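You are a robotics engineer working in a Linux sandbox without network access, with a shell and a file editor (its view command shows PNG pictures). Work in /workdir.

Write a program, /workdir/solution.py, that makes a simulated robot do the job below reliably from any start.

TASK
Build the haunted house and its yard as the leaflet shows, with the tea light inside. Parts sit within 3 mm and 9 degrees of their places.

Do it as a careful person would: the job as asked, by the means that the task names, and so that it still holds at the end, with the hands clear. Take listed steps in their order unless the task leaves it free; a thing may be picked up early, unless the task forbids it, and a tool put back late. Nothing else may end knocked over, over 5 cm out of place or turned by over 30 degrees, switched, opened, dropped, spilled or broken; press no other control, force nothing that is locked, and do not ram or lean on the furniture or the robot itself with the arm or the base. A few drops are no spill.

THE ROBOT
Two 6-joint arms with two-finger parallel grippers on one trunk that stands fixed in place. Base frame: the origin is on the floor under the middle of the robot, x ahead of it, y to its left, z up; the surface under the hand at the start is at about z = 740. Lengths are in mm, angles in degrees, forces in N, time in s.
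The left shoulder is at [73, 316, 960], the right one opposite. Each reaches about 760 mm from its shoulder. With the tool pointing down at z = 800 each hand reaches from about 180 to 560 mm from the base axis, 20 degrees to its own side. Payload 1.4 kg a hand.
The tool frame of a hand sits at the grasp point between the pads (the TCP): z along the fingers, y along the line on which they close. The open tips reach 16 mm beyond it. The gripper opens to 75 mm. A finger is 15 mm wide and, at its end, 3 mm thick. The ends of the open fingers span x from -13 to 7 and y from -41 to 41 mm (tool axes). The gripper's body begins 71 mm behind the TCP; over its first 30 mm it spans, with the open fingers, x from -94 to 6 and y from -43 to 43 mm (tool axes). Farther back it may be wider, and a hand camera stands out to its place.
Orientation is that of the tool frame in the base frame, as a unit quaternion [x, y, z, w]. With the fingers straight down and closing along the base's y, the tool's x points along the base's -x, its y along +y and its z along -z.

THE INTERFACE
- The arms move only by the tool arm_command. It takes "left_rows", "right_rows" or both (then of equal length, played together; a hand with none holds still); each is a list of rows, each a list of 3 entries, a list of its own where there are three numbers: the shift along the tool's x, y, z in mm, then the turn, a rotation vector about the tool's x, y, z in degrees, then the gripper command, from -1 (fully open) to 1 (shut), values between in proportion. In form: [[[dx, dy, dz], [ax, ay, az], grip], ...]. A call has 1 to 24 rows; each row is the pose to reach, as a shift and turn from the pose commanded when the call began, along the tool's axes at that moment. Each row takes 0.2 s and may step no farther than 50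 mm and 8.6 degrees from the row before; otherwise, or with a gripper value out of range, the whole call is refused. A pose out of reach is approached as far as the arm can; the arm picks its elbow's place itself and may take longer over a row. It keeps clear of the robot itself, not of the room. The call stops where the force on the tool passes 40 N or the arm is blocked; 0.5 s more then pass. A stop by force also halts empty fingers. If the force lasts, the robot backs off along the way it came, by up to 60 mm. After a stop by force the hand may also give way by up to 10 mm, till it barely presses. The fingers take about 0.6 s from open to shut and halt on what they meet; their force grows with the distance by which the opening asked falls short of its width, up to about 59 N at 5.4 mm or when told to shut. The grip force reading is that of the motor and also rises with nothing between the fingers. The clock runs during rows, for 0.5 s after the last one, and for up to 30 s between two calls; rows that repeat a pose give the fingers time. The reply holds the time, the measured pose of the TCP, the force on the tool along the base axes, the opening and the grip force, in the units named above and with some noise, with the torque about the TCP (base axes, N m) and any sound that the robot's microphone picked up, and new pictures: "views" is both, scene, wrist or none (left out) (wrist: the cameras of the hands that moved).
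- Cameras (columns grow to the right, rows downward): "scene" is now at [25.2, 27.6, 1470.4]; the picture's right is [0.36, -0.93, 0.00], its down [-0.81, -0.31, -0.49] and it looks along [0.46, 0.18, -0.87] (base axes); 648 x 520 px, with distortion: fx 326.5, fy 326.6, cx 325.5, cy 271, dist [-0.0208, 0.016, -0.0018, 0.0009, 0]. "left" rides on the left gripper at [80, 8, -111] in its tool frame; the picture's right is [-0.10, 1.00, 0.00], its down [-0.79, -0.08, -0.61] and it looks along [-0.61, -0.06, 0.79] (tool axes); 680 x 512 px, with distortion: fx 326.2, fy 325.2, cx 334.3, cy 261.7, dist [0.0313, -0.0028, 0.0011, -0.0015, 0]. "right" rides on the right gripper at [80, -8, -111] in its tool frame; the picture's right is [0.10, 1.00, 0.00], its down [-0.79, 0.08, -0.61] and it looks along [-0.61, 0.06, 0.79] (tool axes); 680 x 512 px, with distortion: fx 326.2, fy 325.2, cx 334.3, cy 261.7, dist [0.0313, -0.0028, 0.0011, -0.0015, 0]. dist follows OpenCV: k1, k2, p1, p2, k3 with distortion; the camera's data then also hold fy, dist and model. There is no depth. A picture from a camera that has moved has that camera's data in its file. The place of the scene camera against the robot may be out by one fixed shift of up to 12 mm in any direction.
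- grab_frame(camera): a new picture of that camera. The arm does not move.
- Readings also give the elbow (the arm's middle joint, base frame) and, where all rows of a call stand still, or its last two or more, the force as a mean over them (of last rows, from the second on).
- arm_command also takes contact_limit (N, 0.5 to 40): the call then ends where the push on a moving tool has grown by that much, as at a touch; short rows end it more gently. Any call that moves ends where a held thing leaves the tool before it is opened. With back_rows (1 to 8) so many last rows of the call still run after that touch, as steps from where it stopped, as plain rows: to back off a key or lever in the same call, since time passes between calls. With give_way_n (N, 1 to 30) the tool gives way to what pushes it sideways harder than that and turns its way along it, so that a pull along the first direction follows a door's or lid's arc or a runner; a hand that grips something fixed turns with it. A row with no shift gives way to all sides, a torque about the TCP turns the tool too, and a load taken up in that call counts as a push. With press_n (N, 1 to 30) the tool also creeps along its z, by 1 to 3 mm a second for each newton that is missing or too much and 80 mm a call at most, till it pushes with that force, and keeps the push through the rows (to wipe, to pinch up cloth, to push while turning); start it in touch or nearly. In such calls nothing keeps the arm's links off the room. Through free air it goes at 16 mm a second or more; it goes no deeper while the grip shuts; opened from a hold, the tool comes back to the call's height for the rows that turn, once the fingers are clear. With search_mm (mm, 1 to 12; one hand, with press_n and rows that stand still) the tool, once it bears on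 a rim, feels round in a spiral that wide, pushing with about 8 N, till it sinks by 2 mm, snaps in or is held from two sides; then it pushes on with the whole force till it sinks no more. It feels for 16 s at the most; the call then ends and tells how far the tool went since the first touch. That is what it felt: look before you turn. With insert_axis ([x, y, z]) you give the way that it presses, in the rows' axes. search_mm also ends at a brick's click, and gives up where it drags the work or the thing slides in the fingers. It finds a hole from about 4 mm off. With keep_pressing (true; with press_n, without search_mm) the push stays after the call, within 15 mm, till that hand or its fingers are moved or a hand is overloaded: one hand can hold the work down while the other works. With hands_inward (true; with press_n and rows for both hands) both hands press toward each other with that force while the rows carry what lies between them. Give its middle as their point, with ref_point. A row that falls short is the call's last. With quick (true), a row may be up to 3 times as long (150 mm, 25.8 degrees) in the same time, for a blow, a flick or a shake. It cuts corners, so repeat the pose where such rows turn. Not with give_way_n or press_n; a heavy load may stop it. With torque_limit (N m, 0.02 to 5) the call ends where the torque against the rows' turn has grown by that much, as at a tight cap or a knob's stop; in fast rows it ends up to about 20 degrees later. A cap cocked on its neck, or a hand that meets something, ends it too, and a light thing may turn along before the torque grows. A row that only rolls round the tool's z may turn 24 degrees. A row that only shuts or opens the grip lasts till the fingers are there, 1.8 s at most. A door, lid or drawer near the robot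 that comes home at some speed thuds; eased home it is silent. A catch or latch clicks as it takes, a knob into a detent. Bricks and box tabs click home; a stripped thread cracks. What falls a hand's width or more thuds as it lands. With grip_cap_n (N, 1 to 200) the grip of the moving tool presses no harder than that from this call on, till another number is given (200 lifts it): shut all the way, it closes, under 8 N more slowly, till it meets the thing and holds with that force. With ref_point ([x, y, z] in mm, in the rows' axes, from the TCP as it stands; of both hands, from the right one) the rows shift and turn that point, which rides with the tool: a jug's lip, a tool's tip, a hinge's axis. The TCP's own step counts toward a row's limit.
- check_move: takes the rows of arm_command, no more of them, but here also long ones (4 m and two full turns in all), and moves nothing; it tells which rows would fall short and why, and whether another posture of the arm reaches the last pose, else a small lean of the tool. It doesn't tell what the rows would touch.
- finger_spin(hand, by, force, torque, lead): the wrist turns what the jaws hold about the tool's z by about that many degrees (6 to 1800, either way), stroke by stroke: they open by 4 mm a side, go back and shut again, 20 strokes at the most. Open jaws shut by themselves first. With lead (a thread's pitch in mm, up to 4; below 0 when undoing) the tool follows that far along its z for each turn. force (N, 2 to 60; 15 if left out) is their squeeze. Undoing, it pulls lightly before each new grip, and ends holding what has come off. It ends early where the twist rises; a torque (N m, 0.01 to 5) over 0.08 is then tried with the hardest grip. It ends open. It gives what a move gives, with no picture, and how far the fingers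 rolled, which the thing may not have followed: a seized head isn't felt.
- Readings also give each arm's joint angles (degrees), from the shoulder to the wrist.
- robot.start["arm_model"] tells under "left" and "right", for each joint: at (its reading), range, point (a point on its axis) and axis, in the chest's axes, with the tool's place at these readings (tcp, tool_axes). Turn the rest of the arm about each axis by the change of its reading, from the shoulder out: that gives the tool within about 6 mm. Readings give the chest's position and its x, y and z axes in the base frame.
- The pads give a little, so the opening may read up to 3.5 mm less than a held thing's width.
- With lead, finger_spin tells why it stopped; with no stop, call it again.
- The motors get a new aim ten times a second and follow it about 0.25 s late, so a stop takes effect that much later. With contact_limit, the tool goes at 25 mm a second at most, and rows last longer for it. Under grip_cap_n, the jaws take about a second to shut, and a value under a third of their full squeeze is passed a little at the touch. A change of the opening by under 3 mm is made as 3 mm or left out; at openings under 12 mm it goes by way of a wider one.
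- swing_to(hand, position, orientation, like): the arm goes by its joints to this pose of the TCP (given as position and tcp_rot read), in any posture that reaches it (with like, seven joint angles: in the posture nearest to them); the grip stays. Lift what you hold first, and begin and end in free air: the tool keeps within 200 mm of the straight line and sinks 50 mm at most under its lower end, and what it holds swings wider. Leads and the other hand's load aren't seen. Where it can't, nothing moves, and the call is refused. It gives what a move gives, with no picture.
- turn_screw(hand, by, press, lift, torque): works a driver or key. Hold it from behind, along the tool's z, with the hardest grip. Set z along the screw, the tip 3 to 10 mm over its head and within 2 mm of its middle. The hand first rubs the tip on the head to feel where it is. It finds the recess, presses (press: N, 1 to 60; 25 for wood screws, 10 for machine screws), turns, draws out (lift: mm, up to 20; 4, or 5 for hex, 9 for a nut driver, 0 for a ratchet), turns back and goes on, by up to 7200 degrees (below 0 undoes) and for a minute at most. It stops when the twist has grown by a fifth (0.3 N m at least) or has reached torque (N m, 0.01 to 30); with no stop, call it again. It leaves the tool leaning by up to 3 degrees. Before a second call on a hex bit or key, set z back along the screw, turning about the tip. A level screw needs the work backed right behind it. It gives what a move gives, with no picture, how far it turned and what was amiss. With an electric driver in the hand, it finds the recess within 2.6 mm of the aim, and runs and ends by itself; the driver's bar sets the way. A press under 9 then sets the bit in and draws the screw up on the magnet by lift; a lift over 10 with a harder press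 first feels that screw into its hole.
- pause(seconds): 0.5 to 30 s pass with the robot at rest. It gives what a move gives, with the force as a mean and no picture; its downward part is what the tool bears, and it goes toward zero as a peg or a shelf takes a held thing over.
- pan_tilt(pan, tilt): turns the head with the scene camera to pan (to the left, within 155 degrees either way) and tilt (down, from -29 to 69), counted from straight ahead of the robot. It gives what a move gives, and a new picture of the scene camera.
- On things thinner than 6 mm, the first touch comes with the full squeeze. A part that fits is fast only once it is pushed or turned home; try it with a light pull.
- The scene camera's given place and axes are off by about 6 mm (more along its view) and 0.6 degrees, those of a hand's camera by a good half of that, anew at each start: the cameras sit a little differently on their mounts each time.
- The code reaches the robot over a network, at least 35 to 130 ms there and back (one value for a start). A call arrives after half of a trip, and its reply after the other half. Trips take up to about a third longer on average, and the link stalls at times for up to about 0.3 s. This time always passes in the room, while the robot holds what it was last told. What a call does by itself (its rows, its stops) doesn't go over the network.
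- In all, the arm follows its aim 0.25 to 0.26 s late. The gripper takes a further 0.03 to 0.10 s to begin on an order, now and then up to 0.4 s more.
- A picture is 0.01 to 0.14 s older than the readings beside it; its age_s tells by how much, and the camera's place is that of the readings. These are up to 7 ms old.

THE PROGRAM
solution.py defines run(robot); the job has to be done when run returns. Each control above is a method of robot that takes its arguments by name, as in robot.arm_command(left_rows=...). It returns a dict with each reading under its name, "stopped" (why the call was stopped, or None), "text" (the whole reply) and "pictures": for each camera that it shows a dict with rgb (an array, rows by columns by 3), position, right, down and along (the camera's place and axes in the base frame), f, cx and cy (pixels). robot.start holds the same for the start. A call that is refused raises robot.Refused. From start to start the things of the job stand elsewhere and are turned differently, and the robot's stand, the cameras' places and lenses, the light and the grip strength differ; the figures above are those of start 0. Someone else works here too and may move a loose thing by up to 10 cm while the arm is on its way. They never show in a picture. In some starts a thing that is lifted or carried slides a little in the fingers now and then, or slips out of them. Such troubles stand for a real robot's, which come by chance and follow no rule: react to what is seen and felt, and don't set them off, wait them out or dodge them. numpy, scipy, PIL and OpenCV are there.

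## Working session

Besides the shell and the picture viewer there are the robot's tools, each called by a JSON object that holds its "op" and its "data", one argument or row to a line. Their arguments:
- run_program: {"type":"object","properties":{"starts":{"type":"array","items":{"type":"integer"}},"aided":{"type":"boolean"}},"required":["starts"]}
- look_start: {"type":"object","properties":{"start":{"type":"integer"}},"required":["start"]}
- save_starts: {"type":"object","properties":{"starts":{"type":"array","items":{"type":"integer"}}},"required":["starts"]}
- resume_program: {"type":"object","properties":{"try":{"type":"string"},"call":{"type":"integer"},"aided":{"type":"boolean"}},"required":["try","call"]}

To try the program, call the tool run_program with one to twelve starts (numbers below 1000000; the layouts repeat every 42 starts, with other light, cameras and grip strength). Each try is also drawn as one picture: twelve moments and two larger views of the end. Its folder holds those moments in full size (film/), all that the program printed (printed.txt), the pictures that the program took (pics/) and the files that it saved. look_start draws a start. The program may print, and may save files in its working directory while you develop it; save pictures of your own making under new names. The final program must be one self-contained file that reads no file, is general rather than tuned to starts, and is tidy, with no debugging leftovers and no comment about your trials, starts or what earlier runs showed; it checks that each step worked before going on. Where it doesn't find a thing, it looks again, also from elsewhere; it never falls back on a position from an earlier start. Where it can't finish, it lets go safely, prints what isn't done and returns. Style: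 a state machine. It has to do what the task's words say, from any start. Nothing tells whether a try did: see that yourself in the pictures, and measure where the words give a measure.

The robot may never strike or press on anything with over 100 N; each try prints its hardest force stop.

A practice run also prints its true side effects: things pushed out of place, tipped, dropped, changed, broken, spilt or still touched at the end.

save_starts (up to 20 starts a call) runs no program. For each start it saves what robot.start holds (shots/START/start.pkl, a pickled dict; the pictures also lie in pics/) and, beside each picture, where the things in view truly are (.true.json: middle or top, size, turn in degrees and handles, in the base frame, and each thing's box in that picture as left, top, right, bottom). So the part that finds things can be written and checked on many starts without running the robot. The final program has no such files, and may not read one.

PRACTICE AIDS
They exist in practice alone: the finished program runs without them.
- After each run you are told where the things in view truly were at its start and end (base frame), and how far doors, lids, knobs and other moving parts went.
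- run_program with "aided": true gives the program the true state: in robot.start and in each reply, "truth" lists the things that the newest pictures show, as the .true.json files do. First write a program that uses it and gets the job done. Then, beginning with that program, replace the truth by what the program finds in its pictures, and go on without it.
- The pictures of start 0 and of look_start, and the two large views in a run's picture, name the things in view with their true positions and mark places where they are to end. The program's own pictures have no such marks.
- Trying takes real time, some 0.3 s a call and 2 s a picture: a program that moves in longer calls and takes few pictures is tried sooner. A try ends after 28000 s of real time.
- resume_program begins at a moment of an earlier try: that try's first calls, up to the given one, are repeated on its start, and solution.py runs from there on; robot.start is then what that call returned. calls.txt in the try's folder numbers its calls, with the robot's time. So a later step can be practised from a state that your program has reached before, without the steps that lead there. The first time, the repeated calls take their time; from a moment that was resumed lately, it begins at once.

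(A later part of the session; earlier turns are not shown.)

```bash
cd /workdir/dev; cat src/80_job.py
```

```text
# --------------------------------------------------------------------------
# The job, as a state machine
# --------------------------------------------------------------------------

MOST_TROUBLES, MOST_FITTINGS, MOST_INSPECTIONS = 8, 3, 3


class State(Enum):
    SURVEY = auto()
    CALIBRATE = auto()
    ARRANGE = auto()
    PLAN = auto()
    PICK = auto()
    CARRY = auto()
    FIT = auto()
    RELEASE = auto()
    CHECK = auto()
    RECOVER = auto()
    RETRIEVE = auto()
    INSPECT = auto()
    FINISH = auto()
    END = auto()


class Job:
    def __init__(self, robot):
        rng = np.random.default_rng(1)
        self.robot, self.belief = robot, Belief()
        self.arms, self.eyes = Arms(robot, self.belief, rng), Eyes(robot, self.belief, rng)
        self.finder = Finder(robot, self.belief, self.arms, self.eyes)
        self.spots = STOCK | {name: LYING for name in LOOSE}
        self.planner = Planner(self.belief, self.spots)
        self.todo, self.undone = list(LEAFLET), []
        self.missing, self.unexamined, self.uncalibrated = list(SEARCHES), set(LOOSE), list(SIDE)
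        self.arranged, self.inspections = False, 0
        self.troubles, self.tried = Counter(), {name: [] for name in LEAFLET}
        self.slide = self.hop = self.hand = self.fitting = self.trouble = None
        self.misfits = []  # the spots and manners in which the held piece has not gone in

    def run(self):
        state = State.SURVEY
        while state is not State.END:
            state = self.step(state)
        self.report()

    def report(self):
        if self.undone + self.todo:
            print("Not done:", ", ".join(self.undone + self.todo))
        else:
            print("The haunted house and its yard are built.")

    def step(self, state):
        try:
            return getattr(self, state.name.lower())()
        except (Trouble, self.robot.Refused) as trouble:
            print(f"{state.name.lower()}: {trouble}")
            self.trouble = trouble
            self.troubles[self.current()] += 1
            if self.troubles[self.current()] > MOST_TROUBLES + 4:
                return State.END if state is State.FINISH else State.FINISH
            return State.RECOVER

    def current(self):
        return self.todo[0] if self.todo else None

    def holding(self):
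        return self.hand is not None and self.hand.holds()

    def give_up(self, name):
        """Leave a piece out, and with it those that rest on it."""
        if name in self.todo:
            self.todo.remove(name)
            self.undone.append(name)
        for other in (other for other, spot in LEAFLET.items() if name in spot.mates):
            self.give_up(other)

    def survey(self):
        self.unexamined |= set(self.missing) & set(LOOSE)
        self.missing = self.finder.survey(self.missing)
        if set(self.missing) & set(BOARDS):
            print("not found:", ", ".join(self.missing))
            return State.FINISH
        for name in self.missing:
            self.unexamined.discard(name)
            self.give_up(name)
        self.missing = []
        return State.CARRY if self.holding() else State.CALIBRATE

    def calibrate(self):
        while self.uncalibrated:
            self.finder.calibrate(self.uncalibrated[0])
            self.uncalibrated.pop(0)
        for name in sorted(self.unexamined):
            self.finder.examine(name)
            self.unexamined.discard(name)
        return State.PLAN if self.arranged else State.ARRANGE

    def arrange(self):
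        """Draw the base, or a rack, nearer where the arms could not do the rest well."""
        self.slide = self.slide or self.planner.arrangement(self.todo, self.finder.front)
        if self.slide is None:
            self.arranged = True
            return State.PLAN
        for name in self.planner.swept(self.slide):
            self.hop = self.planner.next_hop(name, self.tried[name], aside=True)
            return State.PICK
        slide, self.slide = self.slide, None
        handle = self.planner.handle(slide)
        if handle is None:
            raise NoWay(f"no way to hold the {slide.board}")
        self.hand = Hand(self.finder, handle.start.hand, handle.start.name, handle.start.grasps[handle.index])
        self.hand.take_hold(0)
        self.planner.slid[slide.board] += 1
        self.unexamined.update(Room(self.belief).lying_on(slide.board))
        self.hand.drag(slide.board, slide.goal)
        if not self.hand.sight():
            raise Missing(slide.board)
        return State.CALIBRATE

    def plan(self):
        if self.troubles[self.current()] >= MOST_TROUBLES:
            self.give_up(self.current())
        if not self.todo:
            return State.INSPECT
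        if self.spots[self.current()] is LEAFLET[self.current()] and self.finder.confirm(self.current()):
            self.todo.remove(self.current())
            return State.PLAN
        name = self.planner.in_the_way(self.current())
        self.hop = self.planner.next_hop(name or self.current(), self.tried[name or self.current()], aside=bool(name))
        return State.PICK

    def pick(self):
        start, index = self.hop.start, self.hop.index
        self.hand = Hand(self.finder, start.hand, start.name, start.grasps[index])
        self.fitting, self.misfits = None, []
        self.tried[start.name].append((start.hand, index))
        self.hand.take_hold(start.manner(index))
        place = self.belief.things[start.name].nominal
        self.hand.attach()
        if self.spots[start.name] is LEAFLET[start.name] and start.spot.joint == "lap":
            self.fitting = Fitting(self.hand, LEAFLET[start.name], place, 0)
            if self.fitting.engaged():
                return State.FIT
        if not self.hand.draw_out(start.spot, start.spot.stroke):
            self.hand.leave(start.spot, place)
            raise Trouble(f"the {start.name} binds")
        return State.CARRY

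    def carry(self):
        end, manner = self.planner.end_for(self.hop, self.misfits)
        self.fitting = Fitting(self.hand, end.spot, end.pose, manner)
        self.fitting.arrive()
        return State.FIT

    def fit(self):
        fitting = self.fitting
        for _ in range(MOST_FITTINGS):
            fitting.measure()
            if fitting.insert() or not fitting.back_out():
                return State.RELEASE
        self.misfits.append((fitting.spot, fitting.manner))
        raise Trouble(f"the {fitting.name} does not go in")

    def release(self):
        self.spots[self.hand.name] = self.fitting.spot
        self.hand.leave(self.fitting.spot, self.fitting.pose)
        return State.CHECK

    def check(self):
        name, fitting = self.hand.name, self.fitting
        if fitting.spot.joint == "flat":
            self.unexamined.add(name)
            return State.CALIBRATE
        if not self.finder.confirm(name, [camera for camera in (fitting.watcher, fitting.side) if camera]):
            self.belief.loosen(name, LOOSE_IN_PLACE)
            raise Trouble(f"the {name} does not sit in its place")
        if fitting.spot is LEAFLET[name]:
            self.todo.remove(name)
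        return State.PLAN if self.arranged else State.ARRANGE

    def recover(self):
        """Get the hand free, and go on from what the trouble has left."""
        if isinstance(self.trouble, NoRoute) and self.hand is not None:
            with suppress(NoRoute):
                self.arms.park(OTHER[self.hand.side])
        if self.holding() and not self.hand.grips():
            return State.RETRIEVE
        if self.holding() and self.fitting and self.fitting.engaged():
            return State.RELEASE
        if self.holding():
            self.hand.get_clear(self.fitting.spot if self.fitting else self.hop.start.spot)
        elif self.hand is not None and self.arms.grips[self.hand.side] == 1:
            self.hand.let_go()
            self.hand.withdraw()
        if isinstance(self.trouble, NoRoute):
            self.arms.park_both()
        if isinstance(self.trouble, NoWay):
            self.arranged, self.slide = False, None
            if self.troubles[self.current()] > 1:
                self.missing = [name for name in LOOSE if self.belief.things[name].parent is None and name in self.todo]
        if isinstance(self.trouble, Missing):
            self.missing = [name for name in SEARCHES if name == self.trouble.name or name in self.missing]
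        if self.missing:
            return State.SURVEY
        return State.CARRY if self.holding() else State.CALIBRATE

    def retrieve(self):
        """Find a piece that has slipped from the fingers: in the joint that it was over, or else on the table."""
        name, last = self.hand.name, self.belief.pose(self.hand.name)
        self.belief.attach(name, None, LOOSE_IN_PLACE)
        self.hand.let_go()
        self.hand.withdraw()
        for station in filter(None, (self.hop.start, self.fitting)):
            spot = station.spot
            if spot.board and gap(self.belief.pose(spot.board) @ station.pose, last)[0] < spot.stroke + 30:
                self.belief.put(name, spot.board, station.pose, SEATED)
                if self.finder.confirm(name):
                    self.spots[name] = self.spots[name] if station is self.hop.start else spot
                    return State.PLAN
        self.spots[name] = LYING
        if name in LOOSE:
            self.belief.put(name, None, flat(*last[:2, 3], TOP, 0), LOOSE_MOVES)
            self.missing.append(name)
            return State.SURVEY
        self.belief.put(name, None, NOWHERE, [0] * 6)
        self.give_up(name)
        return State.PLAN

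    def inspect(self):
        """Look over the whole work; a piece that has come out of its place is fitted anew, unless others rest on it."""
        self.inspections += 1
        built = [name for name in LEAFLET if name not in self.undone]
        for name in self.finder.displaced(built):
            covered = name == "tea light" or any(name in LEAFLET[other].mates for other in built)
            self.belief.loosen(name, LOOSE_IN_PLACE)
            (self.undone if covered or self.inspections >= MOST_INSPECTIONS else self.todo).append(name)
        return State.PLAN if self.todo else State.FINISH

    def finish(self):
        if self.holding():
            self.hand.set_down()
        self.arms.park_both()
        return State.END


def run(robot):
    Job(robot).run()
```

```bash
cd /workdir/dev; cat src/70_skills.py
```

```text
# --------------------------------------------------------------------------
# Skills: taking hold, measuring what is held, fitting it, letting go
# --------------------------------------------------------------------------

IN_FINGERS = np.array([0.7, 0.2, 0.7, 0.3, 0.7, 0.3])  # doubt about a held piece, in the tool's axes
SLIPS = np.array([1.0, 0, 1.0, 0, 1.5, 0])  # how it may slide there
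SEATED, LAID = [0.3, 0.3, 0.15, 0.6, 0.2, 0.4], [1.5, 1.5, 0.3, 0.3, 0.3, 1.5]
NUDGED = np.array([1.0, 1.0, 0, 0, 0, 0.5])
FLEX, PAD_GIVE = [0.1, 0.15, 0.2, 0.6, 0.6, 0.5], [0.5, 0.3, 0.5, 1.0, 0.7, 0.7]  # under a push, unseen by the motors
LANDING = np.array([0, -2.0])  # where a leading edge is set down: along its joint, and across it toward the far wall
SLIP_ON_SLOPE, SUNK = 2.4, -1.5  # how far it slips downhill as it lands; how deep it is once it has hooked in
SOFT_GRIP, FULL_GRIP, MOST_STALLS = 25, 200, 8


def rubbing(phase, force):
    """A sideways force that goes round a figure of eight once while the phase goes from 0 to 1."""
    return force * np.array([0.6 * math.sin(4 * math.pi * phase), math.sin(2 * math.pi * phase), 0])


class Hand:
    """One hand at work on one thing."""

    def __init__(self, finder, side, name, grasp):
        self.finder, self.belief, self.arms, self.eyes = finder, finder.belief, finder.arms, finder.eyes
        self.side, self.name, self.grasp = side, name, grasp

    def holds(self):
        return self.belief.things[self.name].parent == self.side

    def grips(self):
        return abs(self.belief.arms[self.side].opening + 1 - self.grasp.width) < 1.8 + 0.07 * self.grasp.width

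    def check_grip(self):
        if not self.grips():
            raise Trouble(f"the {self.name} is not between the fingers")

    def tool_for(self, pose):
        """Where the tool is when the held piece is at this pose."""
        return pose @ inv(self.belief.local(self.name))

    def way_out(self, tool):
        """A straight way or two from a grasp to free air: along the fingers, then up."""
        room, ways = Room(self.belief), []
        opening = (1 - self.arms.grips[self.side]) * FULL_OPENING / 2
        for back, up in itertools.product((0, 18, BACK_OFF, 45, 60, 85), (0, 25, 50, 80, 110)):
            way = [tool @ shift(z=-back), shift(z=up) @ tool @ shift(z=-back)]
            spare = slack(self.belief.postures(self.side, np.array([drawn_in(self.side, pose, 3) for pose in way]))).min()
            if back + up > 30 and spare > 0:
                passed = np.array(between(tool, way[0], 12) + between(*way, 12))
                free = room.clearance(self.side, passed, opening, alone=True)
                merit = min(free[-1], 18) + 5 * min(free.min(), 4) + 6 * min(spare, 2.5)
                ways.append((math.hypot(back, up) / 8 + 1.2 * up / 50 - merit, way))
        if not ways:
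            raise NoRoute(f"no way to the {self.name}")
        return min(ways, key=lambda entry: entry[0])[1]

    @property
    def carrier(self):
        """The board that the thing stands in, or the loose thing itself."""
        return self.belief.things[self.name].parent or self.name

    def sight(self):
        """Find the thing and its board in the hand's own picture; gives the carrier's fit."""
        picture = self.eyes.take(self.side)
        self.eyes.fingers(picture)
        if self.carrier in LOOSE:
            self.finder.boards_in(picture)
        fit = self.eyes.find(picture, self.carrier, LOOSE_MOVES if self.carrier in LOOSE else BOARD_MOVES)
        if fit and self.carrier != self.name:
            self.eyes.find(picture, self.name)
        return fit

    def take_hold(self, lean):
        def grip():
            return self.belief.pose(self.name) @ turn(0, lean) @ self.grasp.pose

        self.arms.set_opening(self.side, jaw_gap(self.grasp, True))
        planned = grip()
        corner, start = self.way_out(planned)
        self.arms.go(self.side, start, [corner, planned])
        if not self.sight():
            raise Missing(self.carrier)
        if gap(planned, grip())[0] > 12:
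            raise Trouble(f"the {self.name} has moved")
        planned, corner = grip(), grip() @ inv(planned) @ corner
        self.arms.slide(self.side, corner, planned)
        fit = self.sight()
        if fit is not None and fit.share < 0.25 or gap(planned, grip())[0] > 9:
            self.arms.slide(self.side, corner, start)
            raise Missing(self.carrier)
        self.arms.settle(self.side, grip(), (2.0, 0.9, 2.0))
        self.arms.jaws(self.side, 0, grip_cap_n=SOFT_GRIP if self.name == "tea light" else FULL_GRIP)
        self.check_grip()

    def attach(self):
        """The pads have centred the piece and set it square between them."""
        off = untwist(inv(self.belief.pose(self.side)) @ self.belief.pose(self.name) @ self.grasp.pose)
        self.belief.put(self.name, self.side, twist(off * (1, 0, 1, 0, 1, 0)) @ inv(self.grasp.pose), [0] * 6)
        self.belief.loosen(self.name, IN_FINGERS, self.grasp.pose)

    def board_stays(self, board):
        fit = self.eyes.thing(self.eyes.take(self.side), board)
        return fit is None or fit.share > 0.45

    def draw_out(self, spot, depth):
        """Lift the piece straight out of its joint, rocking it if it binds. Tells whether it came; else it is put back."""
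        start, piece = self.belief.pose(self.side), self.belief.pose(self.name)
        up = (self.belief.pose(spot.board) @ spot.place)[:3, 2] if spot.board else np.array([0, 0, 1.0])

        def rise(height):
            self.arms.slide(self.side, shift(*height * up) @ start, step=6)
            self.check_grip()
            return (self.belief.pose(self.side) - start)[:3, 3] @ up

        for sideways in (0, 0.8, 1.5):
            if sideways:
                self.arms.play(self.side, [self.arms.bearing(
                    self.side, shift(*part * depth * up) @ start, piece[:3, :3] @ rubbing(2 * part, sideways) + 1.5 * up,
                    piece[:3, 3]) for part in np.linspace(0, 1, 24)])
            short = depth + HOVER - rise(depth + HOVER)
            self.shortfall = short
            doubtful = spot.joint == "slot" and depth > 5 and short > 1.5
            if spot.joint == "flat" or short < 5.3 and (not doubtful or self.board_stays(spot.board)):
                return True
            if rise(0) > 4.5:  # it had come out, and now stands on the board
                rise(depth + HOVER)
                return True
        return False

    def get_clear(self, spot):
        """Lift the piece off a joint, if it is still at it."""
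        if spot.board:
            x, y, z = (inv(self.belief.pose(spot.board) @ spot.place) @ self.belief.pose(self.name))[:3, 3]
            if math.hypot(x, y) < 15 and z < spot.stroke + 6:
                self.draw_out(spot, spot.stroke - z)

    def set_down(self):
        """Lower the piece onto whatever is under it, and let go."""
        tools = np.array([shift(z=-depth) @ self.belief.pose(self.side) for depth in range(0, 400, 4)])
        self.arms.slide(self.side, tools[np.argmax(Room(self.belief).clearance(self.side, tools) < 2)])
        self.let_go()
        self.belief.attach(self.name, None, LAID)
        self.withdraw()

    def let_go(self):
        self.arms.relax(self.side)
        self.arms.jaws(self.side, jaw_gap(self.grasp, False), grip_cap_n=FULL_GRIP)

    def withdraw(self):
        self.arms.slide(self.side, *self.way_out(self.belief.pose(self.side)), step=12)

    def leave(self, spot, pose):
        """Let go of the piece, which sits at a spot, and draw the hand back."""
        self.let_go()
        if spot.joint == "flat":
            pose = self.belief.pose(self.name)
            self.belief.put(self.name, None, flat(*pose[:2, 3], TOP, heading(pose)), LAID)
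        else:
            self.belief.put(self.name, spot.board, pose, SEATED)
        self.withdraw()

    def drag(self, board, goal):
        """Slide a board over the table."""
        here, riders = self.belief.pose(board), Room(self.belief).lying_on(board)
        hold, pull = inv(here) @ self.belief.pose(self.side), unit(goal[:3, 3] - here[:3, 3])
        force = (2.0 if board == "base" else 4.0) * pull + (0, 0, 0.7)
        self.arms.play(self.side, [self.arms.bearing(self.side, pose @ hold, force, pose[:3, 3])
                                   for pose in [here] + between(here, goal, 10, 2.5)])
        self.let_go()
        moved = self.belief.pose(self.side) @ inv(hold)
        self.belief.put(board, None, flat(*moved[:2, 3], TOP, heading(moved)), [2.5, 2.5, 0.1, 0.05, 0.05, 1.5])
        for name in riders:
            self.belief.put(name, None, self.belief.pose(board) @ inv(here) @ self.belief.pose(name), LOOSE_MOVES)
        self.withdraw()


class Fitting:
    """A held piece is fitted at a spot, watched by the other hand's camera."""

    def __init__(self, hand, spot, pose, manner):
        self.hand, self.spot, self.pose, self.manner = hand, spot, pose, manner
        self.belief, self.arms, self.eyes = hand.belief, hand.arms, hand.eyes
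        self.side, self.name, self.watcher = hand.side, hand.name, None
        self.edge, self.draw, self.lean = hooking(spot.joint, manner) if manner else (np.zeros(3), 1, 0.0)
        self.aim = (LANDING + (SLIP_ON_SLOPE * pose[2, 0], 0)) * bool(manner)

    def seat(self):
        """Where the piece is to end; a cross-lap follows the pieces that it goes onto."""
        belief, mouth, offset = self.belief, self.pose @ shift(z=self.spot.stroke), np.zeros(3)
        for mate in self.spot.mates:
            moved = inv(mouth) @ belief.local(mate) @ inv(belief.things[mate].nominal) @ mouth
            offset[:2] += np.clip(moved[:2, 3], -2.5, 2.5) / len(self.spot.mates)
        return belief.pose(self.spot.board) @ self.pose @ shift(*offset)

    def state(self):
        """The piece's offsets and turns from its seat."""
        return untwist(inv(self.seat()) @ self.belief.pose(self.name))

    def tool(self, relative):
        return self.hand.tool_for(self.seat() @ relative)

    def leaning(self, along, across, height, lean=90.0):
        """The piece's pose with its leading edge so far from the joint's mouth."""
        return shift(z=self.spot.stroke) @ leaning(self.edge, np.clip(self.lean, -lean, lean), (along, across * self.draw, height))

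    def leading(self, state):
        """How far the leading edge is from the joint's mouth."""
        return (apply(twist(state), [self.edge])[0] - self.edge - (0, 0, self.spot.stroke)) * (1, self.draw, 1)

    def engaged(self):
        """Whether the piece is so deep in a cross-lap that it might take its mates along if it were drawn out."""
        state = self.state()
        return self.spot.joint == "lap" and state[2] < self.spot.stroke / 2 - 3 and norm(state[:2]) < 9

    def push(self, relative, press, sideways=(0, 0, 0), point=(0, 0, 0), way=(0, 0, 0)):
        """The command that holds the piece at a pose and has it push; on a slope, it presses more downward than inward."""
        seat = self.seat()
        force = seat[:3, :3] @ sideways - press * unit(seat[:3, 2] + (0, 0, 1))
        return self.arms.bearing(self.side, self.tool(relative), force, apply(seat @ relative, [point])[0], seat[:3, :3] @ way)

    def bear(self, across, press, pull, way):
        """The command under which the leading edge, so far across from where it is, presses and pulls on its way."""
        axes = self.seat()[:3, :3] * (1, self.draw, 1)
        move = shift(*across * axes[:, 1])
        return self.arms.bearing(self.side, move @ self.belief.pose(self.side), axes @ (0, pull, -press),
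                                 apply(move @ self.belief.pose(self.name), [self.edge])[0], axes @ way)

    def arrive(self):
        self.arms.go(self.side, self.tool(self.leaning(*self.aim, HOVER)), [self.tool(np.eye(4))])
        self.hand.check_grip()

    def post_watcher(self):
        """The other hand goes where it sees the piece's face and the board, clear of all that is to come."""
        other, piece, seated = OTHER[self.side], self.belief.pose(self.name), self.tool(np.eye(4))
        busy = np.array([self.belief.pose(self.side), seated, seated @ shift(z=-60), shift(z=70) @ seated])
        middle = apply(np.array([piece, self.seat()]), SKINS[kind_of(self.name)]).mean((0, 1))
        views = self.eyes.best_views(other, middle, [self.name, self.name, self.spot.board], (160, 360),
                                     facing=None if self.name in LOOSE else piece[:3, 1])
        self.watcher = None
        for view in views[:8]:
            if Room(self.belief).suppose(other, view).from_other_arm(self.side, busy).min() > 10:
                try:
                    self.arms.travel(other, self.arms.posture_for(other, view))
                    self.watcher = other
                    return
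                except NoRoute:
                    continue

    def look(self):
        """Pictures of the piece and its joint; tells by how many cameras the board and the piece were seen."""
        seen = Counter()
        for camera in filter(None, (self.watcher, self.side)):
            picture = self.eyes.take(camera)
            slips = 6 * SLIPS if camera == self.watcher or self.name in ROOFS else None
            seen["board"] += bool(self.eyes.find(picture, self.spot.board, BOARD_MOVES))
            for mate in self.spot.mates:
                self.eyes.find(picture, mate)
            seen[camera] += bool(self.eyes.find(picture, self.name, slips, self.hand.grasp.pose))
        return seen

    def measure(self):
        """Make sure of where the piece sits in the fingers and where its joint is."""
        self.belief.loosen(self.name, SLIPS, self.hand.grasp.pose)
        self.belief.loosen(self.spot.board, NUDGED)
        for attempt in range(3):
            if attempt or self.watcher is None:
                self.post_watcher()
            seen = self.look()
            if seen["board"] and (seen[self.watcher] or seen[self.side] and (attempt or self.name in LOOSE)):
                return
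        if not seen["board"]:
            raise Missing(self.spot.board)

    def glance(self):
        """The state as the cameras show it while the piece is pressed, and arm and pads have given a little."""
        belief, board = self.belief, self.spot.board
        pictures = [self.eyes.take(camera) for camera in (self.watcher, self.side) if camera]
        belief.loosen(board, 0.7 * NUDGED)
        for picture in pictures[:-1]:
            self.eyes.find(picture, board, BOARD_MOVES)
        unstrained = belief.x.copy(), belief.P.copy()
        belief.loosen((self.side, "wobble"), FLEX)
        belief.loosen(self.name, PAD_GIVE, self.hand.grasp.pose)
        self.eyes.find(pictures[-1], board)
        for picture in pictures:
            self.eyes.find(picture, self.name)
        state = self.state()
        belief.x, belief.P = unstrained
        return state

    def hover(self, relative, tolerance):
        self.arms.slide(self.side, self.tool(relative))
        self.arms.settle(self.side, self.tool(relative), tolerance, self.belief.local(self.name) @ shift(*self.edge), 3)

    def follow(self, *legs):
        """Go through commands, each reached in its number of rows. They may lie beyond the arm's reach."""
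        aims = [self.arms.aims[self.side]]
        for aim, rows in legs:
            aims += ramp(aims[-1], aim, rows)
        with suppress(NoRoute):
            self.arms.play(self.side, aims[1:])
        self.hand.check_grip()

    def wiggle(self, relative, press, sideways):
        """Press, and rub round."""
        self.follow(*((self.push(relative @ turn(2, 0.9 * math.cos(6 * math.pi * phase)), press, rubbing(phase, sideways)), 1)
                      for phase in np.linspace(0, 1, 13)))

    def sweep(self, height, first):
        """Slide the piece's foot to and fro across its slot, under a light press."""
        self.follow(*((self.push(shift(0, way, height), press, (0, 1.7 * way, 0), way=(0, 3 * way, -1)), rows)
                      for way, press, rows in ((0, 1.3, 2), (first, 1.3, 5), (-first, 1.3, 9), (0, self.press, 4))))

    def land(self):
        """Set the leading edge down in the joint's mouth; gives its height. If it misses, lift it and aim off."""
        dipped = -0.6 if self.spot.joint == "slot" else SUNK
        for _ in range(4):
            self.hover(self.leaning(*self.aim, 3.5), (1.3, 1.3, 2.0))
            self.arms.slide(self.side, self.tool(self.leaning(*self.aim, -2.7)), step=2.5)
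            along, across, height = self.leading(self.glance())
            if abs(along) < 1.45 and -3.7 < across < -0.3 and height < 1.5 or height < dipped and abs(along) < 2.0 and across < 1.2:
                return height
            lag = self.leading(self.state())[:2] - self.aim
            self.aim = np.clip(self.aim - 0.75 * ((along, across) - LANDING - 0.4 * lag), LANDING - 4.5, LANDING + 4.5)
        return None

    def hook(self, height):
        """Draw the leading edge, lightly pressed, against the joint's far wall; tells whether it has caught there."""
        down, onward = (0, 0, -3), (0, 3, 1.5)
        for pull in (1.2, 2.0, 2.8):
            if height < SUNK:
                break
            before, drawn = self.leading(self.state())[2], self.bear(2.5, 1.1, pull, onward)
            self.follow((self.bear(0, 1.2, 0, down), 2), (drawn, 4), (drawn, 1), (self.bear(2.5, 2.6, pull / 2, down), 3))
            along, across, height = (0, 0, -3) if self.leading(self.state())[2] < before - 2.2 else self.leading(self.glance())
            if abs(along) > 2.7 or across > 3:
                return False
            if self.spot.joint == "slot" and across > -1.1:  # a slot is too narrow for a leaning edge to sink far
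                return across < 1.5
        return height < SUNK

    def right(self):
        """Turn the piece upright about its leading edge."""
        pull = np.array([0, 1.3 * self.draw, 0])
        self.follow((self.push(self.leaning(0, 0.3, -2.5), 2.2, pull, self.edge), 2),
                    (self.push(self.leaning(0, 0.3, -4, 3.0), 2.7, pull / 2, self.edge), 6), (self.push(np.eye(4), self.press), 4))

    def lower(self):
        """Lower the piece in short steps; where it is held up, centre it anew, or rub it in."""
        stroke, stalls = self.spot.stroke, 0
        if not self.engaged():
            self.hover(shift(z=stroke + 4), (0.9, 0.7, 2.5))
        while self.state()[2] > 1.5:
            wanted = max(self.state()[2] - 9, -2.0)
            self.arms.slide(self.side, self.tool(shift(z=wanted)), step=5)
            self.hand.check_grip()
            height = self.state()[2]
            if height < max(wanted + 3.5, 1.5):
                continue
            stalls, (_, across, seen) = stalls + 1, self.glance()[:3]
            if seen < 1.6 or stalls > MOST_STALLS:
                return seen < 1.6
            if self.name in GABLES and seen < TAB + 2.5 and stalls % 2:
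                self.sweep(height, -math.copysign(1, across))
            elif seen < stroke - 4 and (seen < TAB + 2.5 or stalls % 3 == 0):
                self.wiggle(shift(z=height), self.press, 0.3 * self.press + 0.35 * min(stalls, 4))
            else:
                self.hover(shift(z=height + 3), 9.0)
                self.belief.loosen(self.spot.board, NUDGED)
                self.look()
                self.hover(shift(z=height + 3), (0.6, 0.6, 2.5))
        return True

    @property
    def press(self):
        return 1.5 if self.name == "bat" else 2.8

    def press_home(self):
        """Rub the piece down till it is seen to be home."""
        highest, widest = {"recess": (4.0, 4.0), "flat": (3.0, 8.0)}.get(self.spot.joint, (1.6, 3.0))
        for sideways in (0.4, 0.6, 0):
            seen = self.glance()
            if seen[2] < highest or not sideways or self.manner and seen[2] > self.spot.stroke - 1:
                return seen[2] < highest and norm(seen[:2]) < widest
            self.wiggle(np.eye(4), self.press, sideways * self.press)

    def insert(self):
        """Tells whether the piece went home."""
        if self.spot.joint == "flat":
            self.arms.slide(self.side, self.tool(np.eye(4)), step=5)
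            self.follow((self.push(np.eye(4), self.press), 4))
        elif self.manner:
            height = self.land()
            if height is None or not self.hook(height):
                return False
            self.right()
        elif not self.lower():
            return False
        return self.press_home()

    def back_out(self):
        """Take the piece off its joint, upright and centred so that it does not bind; tells whether it came.

        Deep in a cross-lap it is only eased.
        """
        height = self.state()[2]
        if self.engaged():
            self.arms.slide(self.side, self.tool(shift(z=height + 2)))
            return True
        if height < self.spot.stroke - 2.5:
            self.arms.slide(self.side, self.tool(shift(z=height)))
        if not self.hand.draw_out(self.spot, max(self.spot.stroke - self.state()[2], -9)):
            return False
        self.arms.slide(self.side, self.tool(self.leaning(*self.aim, HOVER)))
        return True
```

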